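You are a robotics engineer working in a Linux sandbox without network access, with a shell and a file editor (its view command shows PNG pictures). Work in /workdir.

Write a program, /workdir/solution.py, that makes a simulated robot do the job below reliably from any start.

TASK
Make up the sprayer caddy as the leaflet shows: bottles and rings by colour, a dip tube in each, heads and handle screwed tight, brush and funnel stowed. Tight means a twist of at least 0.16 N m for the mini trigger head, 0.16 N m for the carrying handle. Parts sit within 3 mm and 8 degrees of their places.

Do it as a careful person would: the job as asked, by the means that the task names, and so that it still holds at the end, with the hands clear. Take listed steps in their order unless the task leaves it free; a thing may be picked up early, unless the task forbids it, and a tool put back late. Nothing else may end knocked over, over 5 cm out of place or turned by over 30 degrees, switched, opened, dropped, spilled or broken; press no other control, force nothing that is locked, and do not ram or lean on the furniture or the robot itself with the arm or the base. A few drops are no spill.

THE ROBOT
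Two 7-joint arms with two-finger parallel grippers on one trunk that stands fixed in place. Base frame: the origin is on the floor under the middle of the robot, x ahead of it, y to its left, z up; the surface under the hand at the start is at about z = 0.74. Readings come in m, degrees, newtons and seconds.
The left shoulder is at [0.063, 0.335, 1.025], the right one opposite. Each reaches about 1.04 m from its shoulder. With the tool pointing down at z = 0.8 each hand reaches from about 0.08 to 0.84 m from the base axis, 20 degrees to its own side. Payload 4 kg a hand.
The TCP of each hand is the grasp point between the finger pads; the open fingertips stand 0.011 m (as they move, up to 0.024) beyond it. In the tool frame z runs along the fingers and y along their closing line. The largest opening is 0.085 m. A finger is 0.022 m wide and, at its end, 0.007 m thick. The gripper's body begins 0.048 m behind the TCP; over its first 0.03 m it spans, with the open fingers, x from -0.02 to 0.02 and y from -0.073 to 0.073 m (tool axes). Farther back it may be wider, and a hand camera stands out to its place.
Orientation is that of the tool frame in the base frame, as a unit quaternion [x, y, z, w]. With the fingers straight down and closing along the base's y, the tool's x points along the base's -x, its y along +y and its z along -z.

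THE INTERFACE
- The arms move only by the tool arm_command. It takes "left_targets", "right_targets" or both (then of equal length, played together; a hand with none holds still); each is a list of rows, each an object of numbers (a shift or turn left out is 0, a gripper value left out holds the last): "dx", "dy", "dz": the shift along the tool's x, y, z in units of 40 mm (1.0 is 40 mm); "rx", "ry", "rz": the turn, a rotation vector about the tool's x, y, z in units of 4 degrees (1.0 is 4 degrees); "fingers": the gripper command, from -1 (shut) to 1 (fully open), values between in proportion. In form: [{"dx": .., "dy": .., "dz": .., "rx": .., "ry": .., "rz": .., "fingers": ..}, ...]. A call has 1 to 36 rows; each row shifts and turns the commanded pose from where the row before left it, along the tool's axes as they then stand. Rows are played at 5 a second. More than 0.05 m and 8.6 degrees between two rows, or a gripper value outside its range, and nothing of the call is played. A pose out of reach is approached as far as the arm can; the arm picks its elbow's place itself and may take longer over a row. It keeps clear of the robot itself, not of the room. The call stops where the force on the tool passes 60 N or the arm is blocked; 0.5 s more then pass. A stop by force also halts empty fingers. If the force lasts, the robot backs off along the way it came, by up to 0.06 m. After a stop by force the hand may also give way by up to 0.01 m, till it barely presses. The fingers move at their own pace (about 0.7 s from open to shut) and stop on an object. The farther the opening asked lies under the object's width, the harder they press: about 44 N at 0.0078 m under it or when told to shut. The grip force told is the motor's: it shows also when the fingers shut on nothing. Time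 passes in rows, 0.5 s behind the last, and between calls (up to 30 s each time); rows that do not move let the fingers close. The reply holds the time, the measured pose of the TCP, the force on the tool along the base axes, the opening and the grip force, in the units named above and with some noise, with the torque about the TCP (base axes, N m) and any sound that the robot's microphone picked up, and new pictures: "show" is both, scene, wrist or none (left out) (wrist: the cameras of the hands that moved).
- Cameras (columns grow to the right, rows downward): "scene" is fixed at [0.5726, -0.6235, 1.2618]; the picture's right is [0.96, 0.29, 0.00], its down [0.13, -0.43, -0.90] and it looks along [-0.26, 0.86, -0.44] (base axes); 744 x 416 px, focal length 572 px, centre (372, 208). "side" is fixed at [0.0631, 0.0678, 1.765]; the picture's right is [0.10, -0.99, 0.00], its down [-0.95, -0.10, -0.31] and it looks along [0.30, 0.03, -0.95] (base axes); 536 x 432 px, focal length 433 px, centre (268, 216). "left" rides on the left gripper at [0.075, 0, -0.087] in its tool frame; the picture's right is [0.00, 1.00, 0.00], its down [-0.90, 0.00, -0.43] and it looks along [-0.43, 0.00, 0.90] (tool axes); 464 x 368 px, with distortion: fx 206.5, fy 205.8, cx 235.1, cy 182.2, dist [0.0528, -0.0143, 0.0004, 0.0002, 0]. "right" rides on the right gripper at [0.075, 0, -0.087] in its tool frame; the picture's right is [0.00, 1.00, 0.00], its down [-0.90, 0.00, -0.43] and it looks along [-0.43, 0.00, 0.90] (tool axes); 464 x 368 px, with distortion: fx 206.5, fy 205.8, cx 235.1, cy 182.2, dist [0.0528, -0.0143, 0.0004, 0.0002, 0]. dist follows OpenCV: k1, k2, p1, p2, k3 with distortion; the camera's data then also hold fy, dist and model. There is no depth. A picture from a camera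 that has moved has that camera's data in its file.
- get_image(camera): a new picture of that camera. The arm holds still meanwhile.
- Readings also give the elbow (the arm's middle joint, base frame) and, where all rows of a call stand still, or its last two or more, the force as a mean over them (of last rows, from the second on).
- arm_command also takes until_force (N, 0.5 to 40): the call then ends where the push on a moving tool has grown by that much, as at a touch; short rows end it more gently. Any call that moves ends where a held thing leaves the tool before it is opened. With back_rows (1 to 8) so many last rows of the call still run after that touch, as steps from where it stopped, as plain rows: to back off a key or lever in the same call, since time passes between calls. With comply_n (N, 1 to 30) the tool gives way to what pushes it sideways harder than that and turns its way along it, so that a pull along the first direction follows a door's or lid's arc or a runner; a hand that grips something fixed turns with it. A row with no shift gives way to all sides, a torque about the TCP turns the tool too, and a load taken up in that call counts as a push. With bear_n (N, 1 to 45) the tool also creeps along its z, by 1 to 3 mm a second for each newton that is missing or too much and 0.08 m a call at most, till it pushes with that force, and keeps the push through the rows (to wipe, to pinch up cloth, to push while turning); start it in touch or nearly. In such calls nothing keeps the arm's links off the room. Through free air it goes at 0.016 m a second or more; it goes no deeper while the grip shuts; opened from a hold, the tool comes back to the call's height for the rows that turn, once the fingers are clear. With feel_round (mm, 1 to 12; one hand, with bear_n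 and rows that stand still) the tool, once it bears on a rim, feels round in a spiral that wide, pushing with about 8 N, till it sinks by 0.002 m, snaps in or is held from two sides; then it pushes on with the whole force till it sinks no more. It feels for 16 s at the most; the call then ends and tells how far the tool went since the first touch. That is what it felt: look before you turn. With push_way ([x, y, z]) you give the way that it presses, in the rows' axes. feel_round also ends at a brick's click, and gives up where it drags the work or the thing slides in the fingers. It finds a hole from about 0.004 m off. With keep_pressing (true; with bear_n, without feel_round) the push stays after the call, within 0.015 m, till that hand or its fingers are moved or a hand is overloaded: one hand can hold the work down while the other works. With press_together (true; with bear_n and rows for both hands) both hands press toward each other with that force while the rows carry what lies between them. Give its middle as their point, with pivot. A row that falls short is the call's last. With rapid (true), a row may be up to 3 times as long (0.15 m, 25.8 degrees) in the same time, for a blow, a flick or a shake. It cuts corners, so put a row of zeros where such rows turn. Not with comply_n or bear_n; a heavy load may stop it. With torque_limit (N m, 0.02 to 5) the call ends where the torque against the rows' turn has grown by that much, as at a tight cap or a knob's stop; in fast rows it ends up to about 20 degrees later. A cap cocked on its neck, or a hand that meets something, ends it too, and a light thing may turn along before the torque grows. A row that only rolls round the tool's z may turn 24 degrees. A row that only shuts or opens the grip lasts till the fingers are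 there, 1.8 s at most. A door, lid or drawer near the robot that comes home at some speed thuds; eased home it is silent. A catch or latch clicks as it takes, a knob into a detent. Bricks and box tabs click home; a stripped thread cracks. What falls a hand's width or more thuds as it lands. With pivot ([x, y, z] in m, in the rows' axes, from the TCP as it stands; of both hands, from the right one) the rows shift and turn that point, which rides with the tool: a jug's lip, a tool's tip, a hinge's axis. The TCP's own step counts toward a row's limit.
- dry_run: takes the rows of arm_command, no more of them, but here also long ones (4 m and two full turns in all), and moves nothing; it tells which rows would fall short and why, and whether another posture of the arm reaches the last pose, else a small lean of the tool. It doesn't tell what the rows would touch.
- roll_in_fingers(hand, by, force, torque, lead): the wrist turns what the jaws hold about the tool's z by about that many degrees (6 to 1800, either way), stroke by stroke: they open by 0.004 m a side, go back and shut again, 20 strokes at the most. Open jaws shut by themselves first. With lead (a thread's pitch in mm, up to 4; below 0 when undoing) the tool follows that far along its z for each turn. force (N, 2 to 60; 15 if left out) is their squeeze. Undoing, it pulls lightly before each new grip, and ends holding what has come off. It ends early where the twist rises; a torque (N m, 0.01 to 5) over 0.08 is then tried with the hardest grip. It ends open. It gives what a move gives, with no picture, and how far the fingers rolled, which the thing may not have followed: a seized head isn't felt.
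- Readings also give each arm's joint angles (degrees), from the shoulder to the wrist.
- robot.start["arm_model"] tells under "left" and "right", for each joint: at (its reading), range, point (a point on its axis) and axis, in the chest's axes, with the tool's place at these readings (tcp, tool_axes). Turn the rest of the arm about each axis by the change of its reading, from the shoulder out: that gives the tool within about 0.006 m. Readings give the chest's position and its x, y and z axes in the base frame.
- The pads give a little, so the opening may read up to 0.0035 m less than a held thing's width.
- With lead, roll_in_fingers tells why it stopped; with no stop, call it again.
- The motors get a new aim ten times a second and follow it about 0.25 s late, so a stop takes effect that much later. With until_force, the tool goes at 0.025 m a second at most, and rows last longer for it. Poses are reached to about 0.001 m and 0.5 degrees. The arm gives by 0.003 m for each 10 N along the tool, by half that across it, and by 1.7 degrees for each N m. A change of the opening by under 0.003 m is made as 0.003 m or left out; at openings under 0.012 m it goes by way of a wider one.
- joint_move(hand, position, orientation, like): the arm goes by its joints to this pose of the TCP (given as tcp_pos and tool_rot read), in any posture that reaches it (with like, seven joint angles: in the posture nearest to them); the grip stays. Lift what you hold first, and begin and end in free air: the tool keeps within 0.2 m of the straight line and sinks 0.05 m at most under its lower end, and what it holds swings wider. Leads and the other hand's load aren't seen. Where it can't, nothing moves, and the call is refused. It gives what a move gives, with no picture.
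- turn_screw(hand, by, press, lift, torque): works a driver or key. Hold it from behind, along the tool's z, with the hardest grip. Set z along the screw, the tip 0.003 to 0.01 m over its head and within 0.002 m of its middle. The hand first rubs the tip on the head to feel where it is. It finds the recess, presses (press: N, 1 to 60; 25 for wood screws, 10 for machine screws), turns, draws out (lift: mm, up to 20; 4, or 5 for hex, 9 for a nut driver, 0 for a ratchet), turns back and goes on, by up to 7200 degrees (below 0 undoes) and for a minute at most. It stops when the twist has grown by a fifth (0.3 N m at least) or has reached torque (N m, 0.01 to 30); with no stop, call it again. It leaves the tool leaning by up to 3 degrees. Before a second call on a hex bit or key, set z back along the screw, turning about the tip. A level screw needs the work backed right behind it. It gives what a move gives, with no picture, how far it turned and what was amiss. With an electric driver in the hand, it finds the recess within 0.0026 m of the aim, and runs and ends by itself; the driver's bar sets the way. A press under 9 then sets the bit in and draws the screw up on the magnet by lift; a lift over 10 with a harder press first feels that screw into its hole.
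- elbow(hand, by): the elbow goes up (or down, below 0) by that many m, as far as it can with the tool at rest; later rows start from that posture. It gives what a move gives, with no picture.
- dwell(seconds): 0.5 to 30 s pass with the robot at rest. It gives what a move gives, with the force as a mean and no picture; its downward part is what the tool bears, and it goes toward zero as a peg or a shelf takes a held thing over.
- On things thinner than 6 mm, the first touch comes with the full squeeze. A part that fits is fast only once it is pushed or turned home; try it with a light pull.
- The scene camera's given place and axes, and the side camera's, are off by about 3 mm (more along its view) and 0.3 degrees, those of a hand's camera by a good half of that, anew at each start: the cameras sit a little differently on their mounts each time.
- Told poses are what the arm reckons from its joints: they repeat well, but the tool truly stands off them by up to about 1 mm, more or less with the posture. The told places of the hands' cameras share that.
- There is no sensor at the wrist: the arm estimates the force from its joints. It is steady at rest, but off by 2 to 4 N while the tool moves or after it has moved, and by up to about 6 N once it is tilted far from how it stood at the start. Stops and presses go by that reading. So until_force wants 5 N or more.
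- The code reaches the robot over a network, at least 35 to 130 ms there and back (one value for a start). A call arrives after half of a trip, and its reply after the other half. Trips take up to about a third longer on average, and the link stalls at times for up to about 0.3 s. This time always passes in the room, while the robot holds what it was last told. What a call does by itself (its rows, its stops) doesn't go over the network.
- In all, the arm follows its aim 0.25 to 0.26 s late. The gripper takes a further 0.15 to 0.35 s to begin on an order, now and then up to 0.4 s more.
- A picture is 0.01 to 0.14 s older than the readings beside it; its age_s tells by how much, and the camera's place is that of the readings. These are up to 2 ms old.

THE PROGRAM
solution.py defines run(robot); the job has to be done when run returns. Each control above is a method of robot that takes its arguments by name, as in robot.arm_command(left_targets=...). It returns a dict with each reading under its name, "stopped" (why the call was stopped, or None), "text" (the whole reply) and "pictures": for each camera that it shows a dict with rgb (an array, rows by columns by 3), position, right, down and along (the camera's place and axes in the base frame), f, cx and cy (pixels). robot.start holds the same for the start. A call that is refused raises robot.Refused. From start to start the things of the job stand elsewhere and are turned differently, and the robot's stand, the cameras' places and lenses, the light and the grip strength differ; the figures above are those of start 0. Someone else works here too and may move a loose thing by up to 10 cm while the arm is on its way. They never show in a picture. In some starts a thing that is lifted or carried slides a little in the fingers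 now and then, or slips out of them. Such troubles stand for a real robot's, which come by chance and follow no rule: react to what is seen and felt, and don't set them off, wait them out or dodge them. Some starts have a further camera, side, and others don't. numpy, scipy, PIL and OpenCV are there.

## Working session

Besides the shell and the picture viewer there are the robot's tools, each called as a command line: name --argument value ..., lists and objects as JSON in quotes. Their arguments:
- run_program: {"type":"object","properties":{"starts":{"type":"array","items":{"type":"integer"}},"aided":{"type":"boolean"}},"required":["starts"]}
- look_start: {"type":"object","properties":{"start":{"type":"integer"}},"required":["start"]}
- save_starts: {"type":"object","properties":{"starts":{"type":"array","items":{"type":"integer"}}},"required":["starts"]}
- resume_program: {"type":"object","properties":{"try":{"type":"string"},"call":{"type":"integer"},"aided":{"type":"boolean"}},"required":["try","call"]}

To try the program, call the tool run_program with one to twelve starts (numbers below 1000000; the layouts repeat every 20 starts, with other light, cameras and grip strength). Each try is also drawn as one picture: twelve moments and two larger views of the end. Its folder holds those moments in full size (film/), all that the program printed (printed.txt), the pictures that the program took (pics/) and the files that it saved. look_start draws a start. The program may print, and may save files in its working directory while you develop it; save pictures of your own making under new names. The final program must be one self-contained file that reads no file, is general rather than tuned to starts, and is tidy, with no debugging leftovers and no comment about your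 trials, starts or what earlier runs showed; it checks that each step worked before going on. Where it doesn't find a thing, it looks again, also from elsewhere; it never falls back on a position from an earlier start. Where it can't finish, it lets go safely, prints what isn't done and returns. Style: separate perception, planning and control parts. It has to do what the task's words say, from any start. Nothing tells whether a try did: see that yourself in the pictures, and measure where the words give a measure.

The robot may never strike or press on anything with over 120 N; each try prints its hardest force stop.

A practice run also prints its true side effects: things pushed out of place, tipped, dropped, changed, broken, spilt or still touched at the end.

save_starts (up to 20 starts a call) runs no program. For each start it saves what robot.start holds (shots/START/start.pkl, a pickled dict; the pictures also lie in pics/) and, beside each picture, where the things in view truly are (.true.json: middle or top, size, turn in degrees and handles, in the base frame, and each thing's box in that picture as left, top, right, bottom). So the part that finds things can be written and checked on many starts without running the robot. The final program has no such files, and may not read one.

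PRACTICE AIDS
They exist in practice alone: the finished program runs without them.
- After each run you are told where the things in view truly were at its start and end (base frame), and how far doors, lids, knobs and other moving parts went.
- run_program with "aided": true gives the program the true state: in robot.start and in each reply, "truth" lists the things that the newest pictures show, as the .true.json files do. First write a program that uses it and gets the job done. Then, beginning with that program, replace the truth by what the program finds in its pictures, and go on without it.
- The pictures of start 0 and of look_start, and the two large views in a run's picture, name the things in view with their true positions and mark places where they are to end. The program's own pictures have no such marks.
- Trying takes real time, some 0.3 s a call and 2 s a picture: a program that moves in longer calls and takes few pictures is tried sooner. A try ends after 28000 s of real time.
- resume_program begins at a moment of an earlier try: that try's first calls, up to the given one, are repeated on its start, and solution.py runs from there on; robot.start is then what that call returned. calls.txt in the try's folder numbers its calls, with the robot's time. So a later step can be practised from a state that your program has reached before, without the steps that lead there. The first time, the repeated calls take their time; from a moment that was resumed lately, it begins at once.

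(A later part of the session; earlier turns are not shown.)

```bash
cd /workdir && wc -l src/*.py && cat dev/cfg.py && cat src/b2_parts.py
```

```text
   103 src/a_geometry.py
   176 src/b1_solids.py
   243 src/b2_parts.py
   299 src/c1_vision.py
   282 src/c2_find.py
   221 src/c3_scene.py
   103 src/d_arm.py
   186 src/e1_space.py
    91 src/e2_grasps.py
   284 src/e3_plan.py
   110 src/f1_body.py
   119 src/f2_moves.py
   331 src/f3_skills.py
   195 src/g_job.py
  2743 total
RESUME=None; MAXT=8
ONLY=lambda x: x.pocket=='green' or x.kind=='handle'
def setup(j):
    if abs(j.body.tool('left')[1,3]-0.3977)<.0005:
        f=Hands.tighten
        def g(s,slot,h,p):
            f(s,slot,h,p)
            for k in range(14):
                if s.free_turn(h,p,-1,30)<10: s.regrip(h,p); s.body.play(h,[],still=4,bear_n=25)
                s.wind(h,p,5,4,bear_n=25)
                if s.body.twist(h)>1.5: break
        Hands.tighten=g
POCKETS = dict(green=(50, -50), yellow=(-50, -50), red=(50, 50), blue=(-50, 50))     # in the caddy, mm
BRUSH_HOLE, FUNNEL_HOLE = (0, 66), (0, -64)
PEGS = (-94.5, -31.5, 31.5, 94.5)                                                     # along the peg board, mm
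RACK_PLACES = dict(funnel=[(0, 0, 8)], brush=[(50, 0, 8)], tube=[(x, 0, 10) for x in (90, 126, 162, 198)])


def disc(radius, height, tone=None, at=(0, 0)):
    return Solid(lathe((radius, height - 0.1), (radius, height + 0.1)) + [*at, 0], tone)


def caddy_shape(_):
    top = (34.8, 35.0)
    marks = [disc(6.4, 34.9, "dark", BRUSH_HOLE), disc(5, 34.9, "dark", FUNNEL_HOLE)]
    for colour, (x, y) in POCKETS.items():
        marks += [Solid(box((x - 21.7, x + 21.7), (y - 21.7, y + 21.7), top), "dark"),
                  Solid(box(np.sign(x) * np.array([75, 84.1]), (y - 20, y + 20), top), colour),
                  Solid(box((x - 20, x + 20), np.sign(y) * np.array([75, 84.1]), top), colour)]
    return Shape([Solid(slab(88, 88, 12, 0, 34.9)), Solid(lathe((3.8, 35), (3.8, 50), sides=12))], marks, 9)


def bottle_shape(colour):
    body = np.vstack([slab(19.5, 19.5, 4.5, 0), slab(21, 21, 5, 1.5, 72), lathe((15.3, 77.6))])
    return Shape([Solid(body, "milky"), Solid(lathe((9.7, 77.6), (9.7, 101)), "milky")],
                 [Solid(slab(21.15, 21.15, 5, 35, 66), colour), disc(7.5, 101)], 8)


def ring_shape(colour):
    return Shape([Solid(lathe((16, 0), (16, 9), sides=32), colour)], [disc(10.8, 0), disc(10.8, 9)], 3.5)


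def tube_shape(_):
    return Shape([Solid(lathe((6, 86), (5.8, 97), (5, 98)), "white"), Solid(lathe((9.6, 84.9), (9.6, 86.3)), "white"),
                  Solid(lathe((6.1, 72), (6.5, 77), (6.5, 84.9)), "white"),
                  Solid(lathe((2.1, 10), (2.1, 72), sides=12), "white"),
                  Solid(lathe((2.6, 0), (4.1, 3), (4.1, 10), sides=16), "blue")], spacing=3.5)


def brush_shape(_):
    return Shape([Solid(lathe((5.9, 0), (5.9, 64)), "teal"), Solid(lathe((7.5, 64), (7.5, 100)))],
                 [disc(7.3, 100, "white")], 4.5)


def funnel_shape(_):
    return Shape([Solid(lathe((4.2, 0), (4.3, 32.4), sides=16), "orange"),
                  Solid(lathe((4.3, 32.4), (22, 54.7), (22, 64), sides=32), "orange")], [disc(20.6, 64, "orange")])


def head_shape(_):
    """The collar's opening is at the origin; the nozzle points along x."""
    body = mirrored((-10.4, 6.5, 28.6), (-12.3, 6.5, 36.8), (-5.3, 6.5, 43.1), (24.5, 6.1, 41.5), (24.5, 6.1, 36.4),
                    (11.5, 6.5, 30))
    nozzle = lathe((5.2, 25), (5.2, 33.5), (4.2, 34.5), sides=16)[:, ::-1] + [0, 0, 38.6]
    trigger = mirrored((17.7, 4.6, 28.2), (24.1, 4.6, 31.5), (30, 4.6, 9.3), (26.4, 4.6, 9.3))
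    return Shape([Solid(lathe((13.5, 0), (13.5, 13)), "white"), Solid(lathe((12.1, 13), (12.1, 25.5)), "white"),
                  Solid(rounded(body, 2.7), "white"), Solid(nozzle, "black"), Solid(trigger, "black")],
                 [disc(10.5, 0)], 4.5)


def handle_shape(_):
    """The foot is at the origin; the bar lies along x."""
    return Shape([Solid(lathe((19, 0), (19, 5), sides=32), "black"), Solid(lathe((9.5, 5), (7, 30)), "black"),
                  Solid(lathe((7, 30), (7, 134)), "black"),
                  Solid(rounded(box((-27.8, 27.8), (-3.9, 3.9), (137, 145.8)), 4.2), "black")], [disc(4.5, 0)], 6)


def rack_shape(_):
    wide = (-25, 25)
    blocks = [box((-26.5, 222), (-35, 35), (0, 8)), box((-26.5, 69.5), wide, (8, 30.5)),
              box((69.5, 222), wide, (85, 94.6)), box((69.5, 77), wide, (8, 85)), box((214.5, 222), wide, (8, 85))]
    return Shape([Solid(block, "wood") for block in blocks], spacing=14)


def board_shape(_):
    pegs = [Solid(lathe((8.7, 10), (8.7, 20), sides=16) + [x, 0, 0], "wood") for x in PEGS]
    return Shape([Solid(box((-119.5, 119.5), (-25, 25), (0, 10)), "wood")] + pegs, spacing=10)


def leaflet_shape(_):
    """The middle of the lower edge is at the origin; the card leans back along x."""
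    def patch(corners, proud, tone):
        flat = np.array([(depth, across, up) for across, up in corners for depth in (-proud, 2)], float)
        return Solid(flat @ turn(Y, 27).T + [0, 0, 2], tone)

    prints = [[(-94, 12), (-163, 12), (-163, 81), (-94, 81)], [(39, 28), (18, 84), (-8, 86), (-33, 50), (-12, 12)],
              [(169, 205), (143, 244), (88, 231), (114, 186)]]
    return Shape([patch(itertools.product((-200, 200), (0, 298)), 0, "pale")],
                 [patch(corners, 0.2, "print") for corners in prints], 20)


def neighbours_shape(_):
    """Room that is left to the next work place, in the rack's frame."""
    return Shape([Solid(box((60, 450), (-300, -70), (0, 125))), Solid(box((330, 600), (-500, -170), (0, 300)))])


def unseen_shape(_):
    """Room that is kept clear of until the table has been looked at."""
    return Shape([Solid(box((200, 700), (-500, 700), (0, 125))), Solid(box((700, 1000), (-500, 700), (0, 300)))])


@dataclass(frozen=True)
class Kind:
    build: callable
    turns: int          # how many turns about its z axis leave it looking the same; 0 for a round thing
    ups: tuple          # its own directions that point up in the ways it comes to rest
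    steady: int = 1     # how many of these, from the first on, are fit for setting it down


KINDS = dict(
    unseen=Kind(unseen_shape, 1, (Z,)),
    neighbours=Kind(neighbours_shape, 1, (Z,)),
    caddy=Kind(caddy_shape, 1, (Z,)),
    rack=Kind(rack_shape, 1, (Z,)),
    board=Kind(board_shape, 2, (Z,)),
    leaflet=Kind(leaflet_shape, 1, (Z,)),
    bottle=Kind(bottle_shape, 4, (Z, X), 2),
    ring=Kind(ring_shape, 0, (Z,)),
    tube=Kind(tube_shape, 0, (unit([1, 0, 0.07]),)),
    brush=Kind(brush_shape, 0, (unit([1, 0, 0.025]), Z, -Z)),
    funnel=Kind(funnel_shape, 0, (unit([1, 0, 0.32]), -Z, Z, unit([1, 0, 0.8]), unit([1, 0, 2])), 2),
    handle=Kind(handle_shape, 2, (Z, unit([0, 1, -0.08])), 2),
    head=Kind(head_shape, 1, (Z, unit([0, 1, -0.1]), unit([0, -1, -0.1]), *spread_directions(28)), 3))


@lru_cache(maxsize=None)
def shape_of(kind, colour=None):
    return KINDS[kind].build(colour)


def make(kind, place, colour=None):
    return Thing(kind, shape_of(kind, colour), place, colour)


@lru_cache(maxsize=1)
def made_up_shape(parts):
    """The caddy with parts in it, each given by its kind, colour, place and spin. Only the colour codes keep their tones."""
    solids, marks = [], []
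    for kind, colour, place, spin in (("caddy", None, (0, 0, 0), 0), *parts):
        shape = shape_of(kind, colour)
        for face in shape.faces:
            corners = carry(pose(place, turn(Z, spin)), face.corners) / MM
            (solids if face in shape.solids else marks).append(Solid(corners, face.tone if colour or kind == "caddy" else None))
    return Shape(solids, marks, 9)


@dataclass(frozen=True)
class Fit:
    """How a kind of part goes into its place."""
    height: float           # of its origin over that of the bottle or caddy, when it has been set in
    depth: float            # how far it goes in from the mouth
    slack: float = 6 * MM   # nothing can hold it up this near to the end of that way
    thread: float = 0.0     # how much farther a thread draws it down
    slide: float = 0.0      # the last of the way, which it slides by itself where a hand has no room
    taps: int = 7           # how often it may be tried at the mouth before its seat in the fingers is in doubt


ON_BOTTLE = ("ring", "tube", "head")
LEAD = 3 * MM           # of the threads, for each turn
FITS = dict(bottle=Fit(6 * MM, 29 * MM), ring=Fit(78 * MM, 23 * MM, taps=3), tube=Fit(16.6 * MM, 84.5 * MM, taps=5),
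            head=Fit(96 * MM, 19 * MM, 3.6 * MM, 6 * MM, taps=13), handle=Fit(41 * MM, 9 * MM, 5 * MM, 6 * MM),
            funnel=Fit(6 * MM, 29 * MM, slide=10 * MM, taps=5), brush=Fit(6 * MM, 29 * MM, slide=12 * MM, taps=5))


@dataclass(eq=False)
class Slot:
    """A place in the made-up caddy."""
    kind: str
    pocket: str = None
    part: Thing = None      # what has been put there
    spin: float = 0.0       # the part's turn against the caddy
    wound: float = 0.0      # how far it has been turned along its thread
    done: bool = False
    taps: int = 0           # tries at its mouth that have missed
    failures: float = 0.0

    @property
    def fit(self):
        return FITS[self.kind]

    @property
    def colour(self):
        return self.pocket if self.kind in ("bottle", "ring") else None

    @property
    def height(self):
        return self.fit.height + FITS["bottle"].height * (self.kind in ON_BOTTLE)

    @property
    def spot(self):
        return np.array(POCKETS.get(self.pocket) or dict(brush=BRUSH_HOLE, funnel=FUNNEL_HOLE).get(self.kind, (0, 0))) * MM

    @property
    def name(self):
        return f"{self.kind} at the {self.pocket} pocket" if self.pocket else self.kind


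# The hand, in its tool frame.

WIDEST = 0.085
CAMERA = pose([0.075, 0, -0.0874], turn(Y, -25.45) @ turn(Z, 90))


def fingertip(opening):
    """How far the fingertips stand beyond the TCP; they swing forward as the fingers close."""
    return np.sqrt(0.0575 ** 2 - (opening / 2 - 0.0057) ** 2) - 0.033


@lru_cache(maxsize=8)
def pads_shape(opening):
    """The finger ends as the hand's own camera sees them."""
    tip, inner = fingertip(opening) / MM, opening / MM / 2 + 0.8
    arc = [(6.2 + 5.2 * np.cos(a), tip - 5.2 + 5.2 * np.sin(a)) for a in np.radians([0, 30, 60, 90])]
    outline = [(side * x, z) for side in (1, -1) for x, z in [(11.4, tip - 37.8)] + arc]
    rubber, plate = (np.array([(x, inner + y, z) for x, z in outline for y in ys]) for ys in ((0, 0.9), (0.9, 6)))
    back = np.array([(x, inner + y, tip - z) for x in (-8.2, 8.2) for y, z in ((6, 7), (12.1, 11), (12.1, 37.8), (6, 37.8))])
    return Shape([Solid(points * [1, side, 1], tone) for side in (1, -1)
                  for points, tone in ((rubber, "dark"), (plate, None), (back, "dark"))])


@lru_cache(maxsize=24)
def hand_shape(opening, whole=True):
    """Fingers, links and palm; the whole hand also has the camera, its fittings and the wrist."""
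    tip, inner = fingertip(opening) / MM, opening / MM / 2
    crank = 0.8 * (1 - opening / WIDEST)
    knee = (30.6 + 31.5 * np.cos(crank) + 4.1 * np.sin(crank), -83.5 + 31.5 * np.sin(crank) - 4.1 * np.cos(crank))

    def link(start, end, radius, half):
        return np.vstack([lathe((radius, -half), (radius, half), sides=8)[:, [2, 0, 1]] + [0, *joint]
                          for joint in (start, end)])

    knuckle, heel = (inner + 8, tip - 44.5), (inner + 25.5, tip - 51)
    finger = [box((-11, 11), (inner, inner + 7.2), (tip - 37.5, tip)),
              np.vstack([box((-8, 8), [inner + 7.2], (tip - 44, tip - 6.5)), box((-8, 8), [inner + 13], (tip - 44, tip - 11))]),
              link(knuckle, heel, 7, 13.5), link(heel, knee, 7, 7), link((30.6, -83.5), knee, 8, 8),
              link((13.2, -77.5), knuckle, 6, 19.5)]
    blocks = [points * [1, side, 1] for points in finger for side in (1, -1)]
    blocks.append(np.vstack([box((-18, 18), (-20, 20), [-48]), box((-30, 30), (-42, 42), (-75, -100))]))
    if whole:
        blocks += [lathe((41, -100), (47, -160), (47, -290), sides=12), box((-57, -30), (-16, 16), (-83, -127)),
                   mirrored((66, 14, -92), (84, 14, -83), (98, 14, -110), (81, 14, -121), (40, 8, -125)),
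                   box((40, 92), (-46, 46), (-150, -185))]
    return Shape([Solid(points, "black") for points in blocks])
```

```bash
cd /workdir && cat src/f3_skills.py
```

```text
# ======================================================================================
# Control: taking, passing, fitting and tightening parts
# ======================================================================================

SQUEEZE = 0.008         # how far under a part's width the fingers are told to close
TOUCH = 7.0             # the push, in newtons, that counts as having arrived on something
HOLD_DOWN = 18.0        # the push that keeps the caddy from turning along with a tight thread
TIGHT = 0.4             # the twist reading, in N m, to which threads are tightened; it has an error of up to 0.2


class Moved(Exception):
    """Something is not where it was when the step was planned."""


def aligned(place, seat, turns):
    """The seat, spun about its axis as near to a part's present pose as the part's symmetry allows."""
    R = swing(place[:3, 2], seat[:3, 2]) @ place[:3, :3]
    if turns:
        R = turn(Z, wrap(heading(seat[:3, 0]) - heading(R[:, 0]), 360 / turns)) @ R
    return pose(seat[:3, 3], R)


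def tap_offsets(first_way, done, count):
    """Sideways shifts at which to try for a mouth: the aim itself, then on outward from where the last tries ended."""
    circles = ((0.8 * MM, 6), (1.55 * MM, 12), (2.3 * MM, 12))
    offsets = [radius * turn(Z, 360 * (k // 2) / n + 180 * (k % 2)) @ first_way for radius, n in circles for k in range(n)]
    first = done - done // count
    return [np.zeros(3)] + [offsets[(first + k) % len(offsets)] for k in range(count - 1)]


class Hands:
    """The skills. Each one checks its result and raises Trouble or Moved where it falls short."""

    def __init__(self, body, scene, pilot):
        self.body, self.scene, self.pilot = body, scene, pilot
        self.grasp = None       # with which the part is held
        self.hold = None
        self.doubts = 0         # how often that hold has given reason to take the part anew
        self.target = None      # the stop that a hand is working at
        self.misses = []        # the tool poses of those at which it has failed

    def planner(self, part, least_room=1.5 * MM):
        return Planner(self.body.arms, self.scene.things, self.scene.wall,
                       {hand: self.body.joints(hand) for hand in HANDS}, part, least_room, self.misses)

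    def held(self, part):
        """The grasp as it is now, after what the pictures showed."""
        return Grasp(invert(part.pose), self.grasp.width, self.grasp.cost, self.grasp.final)

    def review(self, views, focus, reach=0.05):
        gone = self.scene.review(views, focus, reach) if views else []
        if gone:
            raise Moved(", ".join(thing.name for thing in gone))

    def close_on(self, hand, grasp):
        self.body.grip(hand, grasp.width - SQUEEZE)
        return self.body.holds(hand) and -5 * MM < self.body.opening(hand) - grasp.width < 3 * MM

    def measure(self, part, view):
        before = part.pose
        if self.scene.measure_load(part, view, self.hold).support <= Hold.LEAST_SUPPORT:
            self.doubts += 1
            raise Trouble(f"the {part.name} is not in the hand as it should be")
        if part.kind == "ring" and angle_between(before[:3, 2], part.pose[:3, 2]) > 8:
            self.doubts += 2
            raise Trouble(f"the {part.name} has tipped in the fingers")

    def grip_resting(self, part, stop, least_room):
        """Closes a hand on a resting part, and looks at it on the way."""
        hand, spin, self.target = stop.hand, invert(part.pose) @ stop.place, stop
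        self.pilot.park(OTHER[hand])
        self.body.grip(hand, stop.opening)
        views = self.pilot.overlook(hand, stop.backed_off, stop.tool[:3, 3])
        self.review(views, part.centre)
        for _ in range(3):
            stop.place = part.pose @ spin
            self.pilot.travel(hand, stop.backed_off)
            views.append(self.pilot.look(hand))
            self.review(views, part.centre)
            if difference(part, stop.place, part.pose) < 4 * MM:
                break
        stop.place = part.pose @ spin
        if not self.planner(part, least_room - 1.2 * MM).complete(stop, stop.rise, [stop.way]):
            raise Moved(part.name)
        if abs(self.body.opening(hand) - stop.opening) > 2 * MM:
            self.body.grip(hand, stop.opening)
        self.pilot.creep(hand, stop.backed_off)
        self.body.move(hand, stop.tool, step=0.005, until_force=TOUCH)
        if gap(self.body.tool(hand), stop.tool) > 2.5 * MM or not self.close_on(hand, stop.grasp):
            self.let_go(hand, stop.opening)
            raise Trouble(f"the {hand} hand did not get hold of the {part.name}")
        self.grasp = stop.grasp

    def take(self, part, stop, least_room):
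        hand = stop.hand
        self.grip_resting(part, stop, least_room)
        part.pose, part.hand = invert(self.body.tool(hand)) @ stop.place, hand
        part.pose[1, 3] = invert(stop.grasp.tool)[1, 3]
        self.hold, self.doubts = Hold(part.pose, SURE if stop.place[2, 2] > 0.9999 else UNSURE), 0
        self.pilot.creep(hand, stop.lifted, stop.clear)
        self.measure(part, self.pilot.look(hand))

    def let_go(self, hand, opening, distance=BACK_OFF):
        self.body.grip(hand, opening)
        self.pilot.creep(hand, advanced(self.body.tool(hand), -distance))

    def hand_over(self, part, meeting):
        giver, taker, grasp = part.hand, meeting.taker, meeting.grasp
        self.doubts += 1
        self.pilot.park(taker)
        self.pilot.travel(giver, meeting.place @ invert(part.pose))
        self.body.grip(taker, grasp.width + 0.014)
        tool = meeting.place @ grasp.tool
        afar = self.pilot.look_from(taker, [tool @ pose([-aside, 0, -back]) for aside in (0.06, 0.03, 0) for back in (0.07, 0.09)])
        views = [afar] if afar else []
        self.pilot.travel(taker, advanced(tool, -BACK_OFF))
        sighting = self.scene.measure_offered(part, views + [self.pilot.look(taker)])
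        self.pilot.check_load(giver)
        if not sighting.credible:
            raise Trouble(f"the {taker} hand does not see the {part.name} where it is held out")
        place = self.body.tool(giver) @ sighting.thing.pose
        tool = place @ grasp.tool
        self.pilot.creep(taker, advanced(tool, -BACK_OFF))
        self.pilot.creep(taker, tool)
        if not self.close_on(taker, grasp):
            self.let_go(taker, grasp.width + 0.014)
            raise Trouble(f"the {taker} hand did not get hold of the {part.name}")
        part.pose, part.hand = invert(grasp.tool), taker
        opening, self.grasp, self.hold, self.doubts = self.grasp.width + 0.014, grasp, Hold(part.pose, UNSURE), 0
        self.let_go(giver, opening, BACK_OFF + 0.02)
        self.pilot.park(giver)
        self.measure(part, self.pilot.look(taker))

    def set_down(self, part, stop):
        hand, self.target = stop.hand, stop
        self.pilot.park(OTHER[hand])
        self.review(self.pilot.overlook(hand, stop.clear, stop.place[:3, 3]), stop.place[:3, 3])
        self.pilot.travel(hand, stop.clear)
        self.scene.measure_load(part, self.pilot.look(hand), self.hold)
        tool = stop.place @ invert(part.pose)
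        self.pilot.creep(hand, shifted(tool, 8 * MM * Z))
        self.body.move(hand, shifted(tool, -5 * MM * Z), step=1.2 * MM, until_force=TOUCH)
        self.pilot.check_load(hand)
        part.pose, part.hand = stop.place, None
        self.let_go(hand, stop.opening)

    def put_away(self, part):
        """Leaves a held part on the table in a steady pose; failing that as it hangs, and failing that on what is under it."""
        self.doubts += 1
        hand, planner = part.hand, self.planner(part, 0.0)
        if self.doubts < 6:
            stop = cheapest(stop for stops in planner.set_downs([(hand, self.held(part))]) for stop in stops.values())
            if stop:
                return self.set_down(part, stop)
        tool = self.body.tool(hand)
        tool = shifted(tool, (TABLE - self.pilot.posture(hand).lowest(tool)) * Z)
        if self.doubts < 8:
            tool = shifted(tool, (planner.free_spots(1)[0] - carry(tool, part.centre)) * [1, 1, 0])
            self.pilot.park(OTHER[hand])
            self.pilot.travel(hand, shifted(tool, 0.03 * Z))
        self.body.move(hand, shifted(tool, -0.01 * Z), step=1.5 * MM, until_force=TOUCH)
        self.release(part)
        return self.let_go(hand, min(WIDEST, self.body.opening(hand) + 0.02))

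    def release(self, part):
        """Notes that a part has left the hand for a place that is still to be found."""
        part.pose, part.hand = self.body.tool(part.hand) @ part.pose, None
        self.scene.lose(part)

    def line_up(self, part, slot, stop):
        """Brings the part to just over its slot's mouth; returns the tool pose at which it will be in."""
        hand, mouth = stop.hand, self.scene.seat(slot)[:3, 3] + slot.fit.depth * Z
        self.pilot.park(OTHER[hand])
        views = self.pilot.overlook(hand, stop.clear, mouth)
        self.review(views, self.scene.one("caddy").centre, 0)

        def aim():
            seat = shifted(self.scene.aim(slot, views), slot.fit.slide * Z)
            stop.place = aligned(stop.place, seat, 4 * (slot.kind == "bottle"))
            stop.grasp = self.held(part)

        aim()
        self.pilot.travel(hand, stop.clear)
        self.pilot.creep(hand, shifted(stop.lifted, 2 * MM * Z))
        for _ in range(3):
            views.append(self.pilot.look(hand))
            before = stop.tool
            self.review(views, self.scene.one("caddy").centre, 0)
            self.measure(part, views[-1])
            aim()
            if gap(before, stop.tool) < 2.5 * MM and turn_between(before, stop.tool) < 2:
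                break
            self.pilot.creep(hand, stop.lifted)

    def press_in(self, part, slot, stop):
        """Lowers the part into its slot, tapping round the mouth where it does not go in at once; False if it never does."""
        hand, fit = stop.hand, slot.fit
        height = fit.depth - fit.slide + 3 * MM
        beyond = 0 if fit.slide else -3 * MM
        for offset in tap_offsets(unit(stop.tool[:3, 0] * [1, 1, 0]), slot.taps, fit.taps):
            levels = [height]
            while levels[-1] > beyond:
                slow = levels[-1] > height - 8 * MM or levels[-1] < 9 * MM
                levels.append(max(beyond, levels[-1] - (1.3 * MM if slow else 4 * MM)))
            poses = [shifted(stop.tool, offset + level * Z) for level in levels]
            self.body.move(hand, poses[0], until_force=GUARD)
            self.body.play(hand, poses, until_force=TOUCH)
            self.pilot.check_load(hand)
            height = self.body.tool(hand)[2, 3] - stop.tool[2, 3]
            if height < fit.slack:
                return True
            slot.taps += 1
            height += 2 * MM
            self.body.move(hand, shifted(self.body.tool(hand), 2 * MM * Z))
        return False

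    def sits_square(self, part, stop):
        """Whether a part that has met its slot's rim has kept its pose in the fingers."""
        before = part.pose
        self.scene.measure_load(part, self.pilot.look(stop.hand), self.hold)
        square = angle_between(before[:3, 2], part.pose[:3, 2]) < 8
        self.doubts += not square
        return square

    def fit(self, part, slot, stop):
        hand, taps, self.target = stop.hand, slot.taps, stop
        self.line_up(part, slot, stop)
        if not (self.press_in(part, slot, stop) and (slot.taps == taps or slot.kind != "ring" or self.sits_square(part, stop))):
            self.doubts += 1
            self.pilot.creep(hand, stop.lifted, stop.clear)
            raise Trouble(f"the {slot.name} does not go in")
        place = self.body.tool(hand) @ part.pose
        self.scene.put_in(slot, part, place)
        self.finish(slot, stop, place[:3, 3])

    def finish(self, slot, stop, axis_point):
        """Tightens the part if it has a thread, lets go of it and sees whether it sits as it should."""
        hand = stop.hand
        try:
            if slot.fit.thread:
                self.tighten(slot, hand, axis_point)
            slot.done = True
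        finally:
            self.body.relax(hand)
            self.let_go(hand, stop.opening)
        views, caddy = [self.pilot.look(hand)], self.scene.one("caddy")
        self.review(views, caddy.centre, 0)
        if not self.scene.inspect(slot, views) and not slot.fit.thread:
            views = self.pilot.scan_round(slot.part.centre)
            self.review(views, caddy.centre, 0)
            if not self.scene.inspect(slot, views):
                self.scene.lose(slot.part)
                slot.part, slot.done = None, False
                raise Trouble(f"the {slot.name} does not sit as it should")

    def retighten(self, slot):
        """Takes hold of a part that has been left loose on its thread, and goes on."""
        part = slot.part
        views = self.pilot.scan_round(part.centre, part.centre[2] + 0.12)
        self.review(views, self.scene.one("caddy").centre, 0)
        self.scene.inspect(slot, views)
        planner = self.planner(part)
        stop = cheapest(planner.stops([node for node in planner.nodes if node[1].final], [part.pose], 5 * MM).values())
        if not stop:
            raise Trouble(f"no way to get hold of the {slot.name}")
        self.grip_resting(part, stop, 1.5 * MM)
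        self.finish(slot, stop, stop.place[:3, 3])

    def free_turn(self, hand, axis_point, way, most):
        """How far the hand can turn about an upright axis: anticlockwise from above (way 1) or clockwise (way -1)."""
        arm, space, tool = self.body.arms[hand], self.pilot.space(hand), self.body.tool(hand)
        q, free = self.body.joints(hand), 0
        while free < most:
            postures = arm.follow(q, [turned(tool, Z, way * (free + more), axis_point) for more in (5, 10)])
            if (postures is None or arm.margin(postures[-1]) < min(0, arm.margin(q))
                    or space.elbow_room(postures[-1:])[0] < min(0.012, space.elbow_room(q[None])[0])):
                break
            q, free = postures[-1], free + 10
        return min(free, most)

    def wind(self, hand, axis_point, degrees, step, **options):
        """Turns the hand clockwise along the thread; returns the angle turned."""
        aim, before = self.body.aims[hand], heading(self.body.tool(hand)[:3, 0])
        angles = np.linspace(0, degrees, 1 + int(np.ceil(degrees / step)))[1:]
        poses = [shifted(turned(aim, Z, -angle, axis_point), -LEAD * angle / 360 * Z) for angle in angles]
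        self.body.play(hand, poses, still=2, **options)
        return (before - heading(self.body.tool(hand)[:3, 0]) + 10) % 360 - 10

    def regrip(self, hand, axis_point):
        """Opens wide, goes back by half a turn and grips again."""
        if self.free_turn(hand, axis_point, 1, 180) < 180:
            raise Trouble(f"the {hand} hand cannot turn back for a new grip")
        tool = self.body.tool(hand)
        tool = pose([*axis_point[:2], tool[2, 3]], swing(tool[:3, 2], -Z) @ tool[:3, :3])
        self.body.relax(hand)
        self.body.grip(hand, WIDEST)
        self.body.move(hand, tool)
        if not self.body.play(hand, [turned(tool, Z, angle, axis_point) for angle in np.linspace(0, 180, 25)[1:]]):
            raise Trouble(f"the {hand} hand met something while it turned back")
        if not self.close_on(hand, self.grasp):
            raise Trouble(f"the {hand} hand lost its grip")

    def tighten(self, slot, hand, axis_point):
        """Screws the slot's part down until the twist stays well over that of its free turning.

        It runs down in long strokes. The last of the way goes in small steps, while the hand holds the caddy down.
        """
        whole, idle, high, wary_until = 360 * slot.fit.thread / LEAD, [], 0, 0.0
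        if slot.wound:
            self.body.rest(hand)
            idle.append(self.body.twist(hand))
        while high < 2:
            if slot.wound > whole + 400:
                raise Trouble(f"the {slot.name} does not get tight")
            free, run_down = self.free_turn(hand, axis_point, -1, 250), whole - 60 - slot.wound
            if free < 20:
                self.regrip(hand, axis_point)
                continue
            if run_down > 5 and slot.wound >= wary_until:
                angle = self.wind(hand, axis_point, min(free, run_down, 250 if idle else 40), 7.5, bear_n=12, torque_limit=0.35)
                stopped = bool(self.body.readings["stopped"])
                idle += [self.body.twist(hand)] * (not idle or not stopped)
                wary_until = slot.wound + angle + 60 * stopped
            else:
                if self.body.push(hand) < HOLD_DOWN - 7:
                    self.body.play(hand, [], still=4, bear_n=HOLD_DOWN)
                step = 3 if high else 5 if self.body.twist(hand) - np.median(idle) > 0.2 else 10
                angle = self.wind(hand, axis_point, step, 4, bear_n=HOLD_DOWN)
            slot.wound += angle
            slot.spin -= angle
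            high = high + 1 if self.body.twist(hand) - np.median(idle) > TIGHT else 0
```

```bash
cd /workdir && cat src/g_job.py src/f1_body.py
```

```text
# ======================================================================================
# The job
# ======================================================================================

class Job:
    """Fills the caddy's slots in the leaflet's order."""

    PATIENCE = 8        # failures after which a slot is given up

    def __init__(self, robot):
        self.body = Body(robot)
        self.scene = Scene(self.nearest_wall())
        self.pilot = Pilot(self.body, self.scene)
        self.hands = Hands(self.body, self.scene, self.pilot)
        self.slot = None        # the one that is being worked on
        self.sought = []        # lost things that have been looked for

    def nearest_wall(self):
        """The wall on the left can be no nearer than the left arm stands at the start."""
        hand = carry(self.body.tool("left"), whole_hand(WIDEST).corners)[:, 1].max()
        arm = self.body.arms["left"].balls(self.body.joints("left"))[0][:, 1].max() + Arm.GIRTH
        return max(hand, arm, self.body.arms["left"].shoulder[1] + 0.12) + 5 * MM

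    def wanted(self, kind, colour):
        """How many things of a kind and colour the job needs but has not found."""
        needed = sum((slot.kind, slot.colour) == (kind, colour) and not slot.part for slot in self.scene.slots)
        return (needed if kind in FITS else 1) - len(self.scene.loose(kind, colour))

    def find_all(self, views, kind, colour=None, **where):
        """Searches the views for what is wanted of a kind; if they fall short, returns the best false trail."""
        while self.wanted(kind, colour) > 0:
            sighting = self.scene.find(views, kind, colour, **where)
            if not sighting.credible:
                return sighting
        return None

    def survey(self):
        scene = self.scene
        fixed = [self.body.view(camera, picture) for camera, picture in self.body.robot.start["pictures"].items()
                 if camera not in HANDS]
        views = self.pilot.scan_table()
        for hand in HANDS:
            own = [view for view in views if view.hand == hand]
            error = self.body.calibrate(hand, sorted(own, key=lambda view: view.pose[2, 2])[:2])
            for view in own:
                view.pose = view.pose @ error
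        scene.wall = find_wall(views) or scene.wall
        scene.things = scene.others(scene.one("unseen"))
        self.find_all(views, "caddy")
        self.find_all(views + fixed, "leaflet", area=np.array([[0.65, -0.15], [1.0, 0.45]]))
        for kind in ("rack", "board"):
            self.find_all(views, kind)
        for kind, colour in itertools.product(("bottle", "ring"), POCKETS):
            self.find_all(views + fixed * (kind == "bottle"), kind, colour)
        for kind in ("handle", "tube", "brush"):
            self.find_all(views, kind)
        board = scene.one("board")
        views = [view for view in views if view.hand == "right"]
        if board:
            along = board.pose[:3, 0] * np.sign(board.pose[0, 0])
            stations = (0.12, PITCHED), (0.06, FACING), (-0.06, FACING), (-0.17, FACING)
            views += self.pilot.scan("right", [(*(board.centre + offset * along)[:2], 0.9, lean) for offset, lean in stations])
        self.find_all(views, "funnel")
        if board:
            self.find_all(views, "head", area=np.clip(board.centre[:2] + [[-0.28, -0.14], [0.28, 0.14]], *scene.area()))

    def hunt(self, kind, colour):
        """Looks for what is missing: round where it was last, all over the table, and closely at what looked most like it."""
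        scene = self.scene

        def look_round(point, reach, fallen):
            views, area = self.pilot.scan_round(point), scene.area(point, reach)
            if self.find_all(views, kind, colour, area=area) and fallen:
                self.find_all(views, kind, colour, area=scene.area(point, 0.1), fallen=True)

        for old in [thing for thing in scene.last_seen if (thing.kind, thing.colour) == (kind, colour)]:
            if self.wanted(kind, colour) > 0:
                look_round(old.centre, 0.16, kind in FITS)
        if self.wanted(kind, colour) > 0:
            trail = self.find_all(self.pilot.scan_table(), kind, colour)
            if trail and trail.in_sight:
                look_round(trail.thing.centre, 0.08, kind in FITS)
        if self.wanted(kind, colour) <= 0:
            scene.last_seen = [thing for thing in scene.last_seen if (thing.kind, thing.colour) != (kind, colour)]

    def catch_up(self):
        """Looks for what has gone from its place, so that the hands can keep clear of it."""
        while news := [thing for thing in self.scene.last_seen if thing not in self.sought]:
            self.sought += [thing for thing in news if thing.name == news[0].name]
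            self.hunt(news[0].kind, news[0].colour)
        if not self.scene.one("caddy"):
            self.hunt("caddy", None)
        if not self.scene.one("caddy"):
            raise Trouble("the caddy is nowhere to be seen")

    def choose(self, slots):
        """The slot, part and plan to go on with, and the least room that the plan leaves."""
        for least_room, detours in ((1.5 * MM, False), (1.5 * MM, True), (0.3 * MM, True), (-1 * MM, True)):
            best = Plan(), None, None
            for slot in slots if slots[0].colour else slots[:1]:
                for part in self.scene.loose(slot.kind, slot.colour):
                    plan = self.hands.planner(part, least_room).plan(slot, self.scene.seat(slot), detours=detours)
                    best = min(best, (plan, slot, part), key=lambda option: option[0].cost)
                    if best[0].cost < (2.3 if part.pose[2, 2] < 0.9 else 0.8):
                        return *best, least_room
            if best[0].start:
                return *best, least_room
        raise Trouble(f"no way to take and fit the {slots[0].name}")

    def carry_on(self, slot, part):
        """Takes a held part one step nearer to its slot. One that is held badly is put down, to be taken anew."""
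        for least_room in (1.5 * MM, 0.0) if self.hands.doubts < 2 else ():
            step = self.hands.planner(part, least_room).plan(slot, self.scene.seat(slot), self.hands.held(part)).step
            if isinstance(step, Meeting):
                return self.hands.hand_over(part, step)
            if step:
                return self.hands.fit(part, slot, step) if step.in_slot else self.hands.set_down(part, step)
        slot.failures += 0.5
        return self.hands.put_away(part)

    def advance(self, slots):
        """One step towards filling one of the slots, which are all of a kind."""
        part = self.scene.load("left") or self.scene.load("right")
        if not part:
            slots = sorted(slots, key=lambda slot: (not slot.part, slot.failures))
            self.slot = slots[0]
        self.catch_up()
        if part:
            return self.carry_on(self.slot, part)
        if self.slot.part:
            return self.hands.retighten(self.slot)
        if not self.scene.loose(self.slot.kind, self.slot.colour):
            self.hunt(self.slot.kind, self.slot.colour)
        plan, self.slot, part, least_room = self.choose(slots)
        return self.hands.take(part, plan.start, least_room)

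    def recover(self):
        """Sorts out what the hands hold after a step that failed, and looks whether things still stand as they did."""
        target, self.hands.target = self.hands.target, None
        for hand in HANDS:
            self.body.rest(hand)
            if self.scene.load(hand) and not self.body.holds(hand):
                self.hands.release(self.scene.load(hand))
                target = None
            elif self.body.holds(hand) and not self.scene.load(hand):
                self.hands.let_go(hand, min(WIDEST, self.body.opening(hand) + 0.014))
        if target:
            self.hands.misses.append(target.tool)
            if not self.scene.load(target.hand):
                self.scene.review(self.pilot.scan_round(target.tool[:3, 3]), target.tool[:3, 3], 0.1)

    def attempt(self, step, *arguments):
        """Runs a step and returns how much of a failure it was, from 0 to 1."""
        try:
            step(*arguments)
            return 0.0
        except Moved as moved:
            print(f"Not where it was: {moved}.")
            return 0.5
        except Exception as trouble:
            print(f"Trouble: {trouble}.")
            if step != self.recover:
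                self.attempt(self.recover)
            return 1.0

    def open_slots(self, kind):
        """The slots of a kind that are still worth a try and have all that goes under them."""
        slots = self.scene.slots
        return [slot for k, slot in enumerate(slots) if slot.kind == kind and not slot.done and slot.failures < self.PATIENCE
                and all(other.done for other in slots[:k] if slot.pocket and other.pocket == slot.pocket)]

    def empty_hands(self):
        for hand, _ in itertools.product(HANDS, range(10)):
            if self.scene.load(hand):
                self.attempt(self.hands.put_away, self.scene.load(hand))

    def run(self):
        if self.attempt(self.survey):
            self.attempt(self.survey)
        for kind in FITS:
            while slots := self.open_slots(kind):
                failure = self.attempt(self.advance, slots)
                for slot in [self.slot] if self.slot in slots else slots:
                    slot.failures += failure
                if self.slot.failures >= self.PATIENCE:
                    self.empty_hands()
        for hand in HANDS:
            self.attempt(self.pilot.park, hand)
        undone = [slot.name for slot in self.scene.slots if not slot.done]
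        print("Not done: " + ", ".join(undone) + "." if undone else "The caddy is made up.")


def run(robot):
    cv2.setNumThreads(1)
    Job(robot).run()
# ======================================================================================
# Control: the robot's calls
# ======================================================================================

class Trouble(Exception):
    """A step did not go as planned."""


class Body:
    """The robot's arms, grippers and cameras, with their latest readings."""

    ROW = dict(dx=0.04, dy=0.04, dz=0.04, rx=4.0, ry=4.0, rz=4.0)     # the units of a row
    GIVE = 0.33 * MM                                                   # of the arm along the tool, for each newton

    def __init__(self, robot):
        self.robot, self.readings = robot, robot.start
        self.arms = {hand: Arm(robot.start["arm_model"][hand], robot.start) for hand in HANDS}
        self.mounts = {hand: np.eye(4) for hand in HANDS}
        self.aims = {hand: self.tool(hand) for hand in HANDS}
        self.table_colours = {}

    def tool(self, hand):
        return pose(self.readings[f"{hand}_tcp_pos"], Rotation.from_quat(self.readings[f"{hand}_tool_rot"]).as_matrix())

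    def joints(self, hand):
        return np.array(self.readings[f"{hand}_joint angles"])

    def opening(self, hand):
        return min(self.readings[f"{hand}_opening"], WIDEST)

    def twist(self, hand):
        """The torque that works against a tightening turn."""
        return self.readings[f"{hand}_torque"][2]

    def push(self, hand):
        return self.readings[f"{hand}_force"][2]

    def holds(self, hand):
        return self.readings[f"{hand}_grasp_force"] > 6 and self.opening(hand) > 0.7 * MM

    def command(self, hand, rows, **options):
        """Plays rows of any number; False if something stopped them."""
        for first in range(0, len(rows), 36):
            self.readings = self.robot.arm_command(**{f"{hand}_targets": rows[first:first + 36]}, **options)
            if self.readings["stopped"]:
                return False
        return True

    def track(self, hand, goal, pressing=False):
        """Keeps track of the commanded pose, from which the next rows count. The arm stands a little off it."""
        tool = self.tool(hand)
        if pressing:
            self.aims[hand] = pose([*goal[:2, 3], tool[2, 3] - self.GIVE * self.push(hand)],
                                   turn(Z, heading(tool[:3, 0]) - heading(goal[:3, 0])) @ goal[:3, :3])
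        elif self.readings["stopped"] or gap(goal, tool) > 1.5 * MM or turn_between(goal, tool) > 1:
            self.aims[hand] = tool
        else:
            self.aims[hand] = blend(goal, tool, 0.3)

    def play(self, hand, poses, still=0, **options):
        """Moves the tool through poses, one row each, and then waits for some rows."""
        rows, poses = [], [self.aims[hand], *poses]
        for A, B in zip(poses, poses[1:]):
            step = invert(A) @ B
            amounts = [*step[:3, 3], *np.degrees(rotation_vector(step[:3, :3]))]
            rows.append({name: float(amount / size) for (name, size), amount in zip(self.ROW.items(), amounts)})
        arrived = self.command(hand, rows + [dict(dx=0.0)] * still, **options)
        self.track(hand, poses[-1], "bear_n" in options)
        return arrived

    def move(self, hand, *stops, step=0.045, **options):
        """Moves the tool in straight lines through the stops."""
        poses = [T for A, B in zip([self.aims[hand], *stops], stops) for T in line(A, B, step)]
        return self.play(hand, poses, **options)

    def move_joints(self, hand, leg):
        goal = leg.poses[-1]
        try:
            self.readings = self.robot.joint_move(hand=hand, position=goal[:3, 3].tolist(), like=leg.joints.tolist(),
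                                                  orientation=Rotation.from_matrix(goal[:3, :3]).as_quat().tolist())
        except self.robot.Refused:
            return self.move(hand, *leg.poses)
        self.track(hand, goal)
        return not self.readings["stopped"]

    def grip(self, hand, opening):
        self.command(hand, [dict(fingers=float(np.clip(2 * opening / WIDEST - 1, -1, 1)))])

    def rest(self, hand):
        self.play(hand, [], still=2)

    def relax(self, hand):
        """Ends a push or a twist."""
        self.move(hand, self.tool(hand))

    def view(self, camera, picture):
        view = View(picture, self.mounts.get(camera, np.eye(4)), camera if camera in HANDS else None,
                    {hand: self.tool(hand) for hand in HANDS}, {hand: self.opening(hand) for hand in HANDS},
                    self.table_colours.get(camera))
        self.table_colours[camera] = view.table_colour
        return view

    def look(self, camera):
        return self.view(camera, self.robot.get_image(camera=camera)["pictures"][camera])

    def calibrate(self, hand, views):
        """Corrects the hand camera's place, also in the views that are given."""
        error = mount_error(views)
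        self.mounts[hand] = self.mounts[hand] @ error
        return error
```

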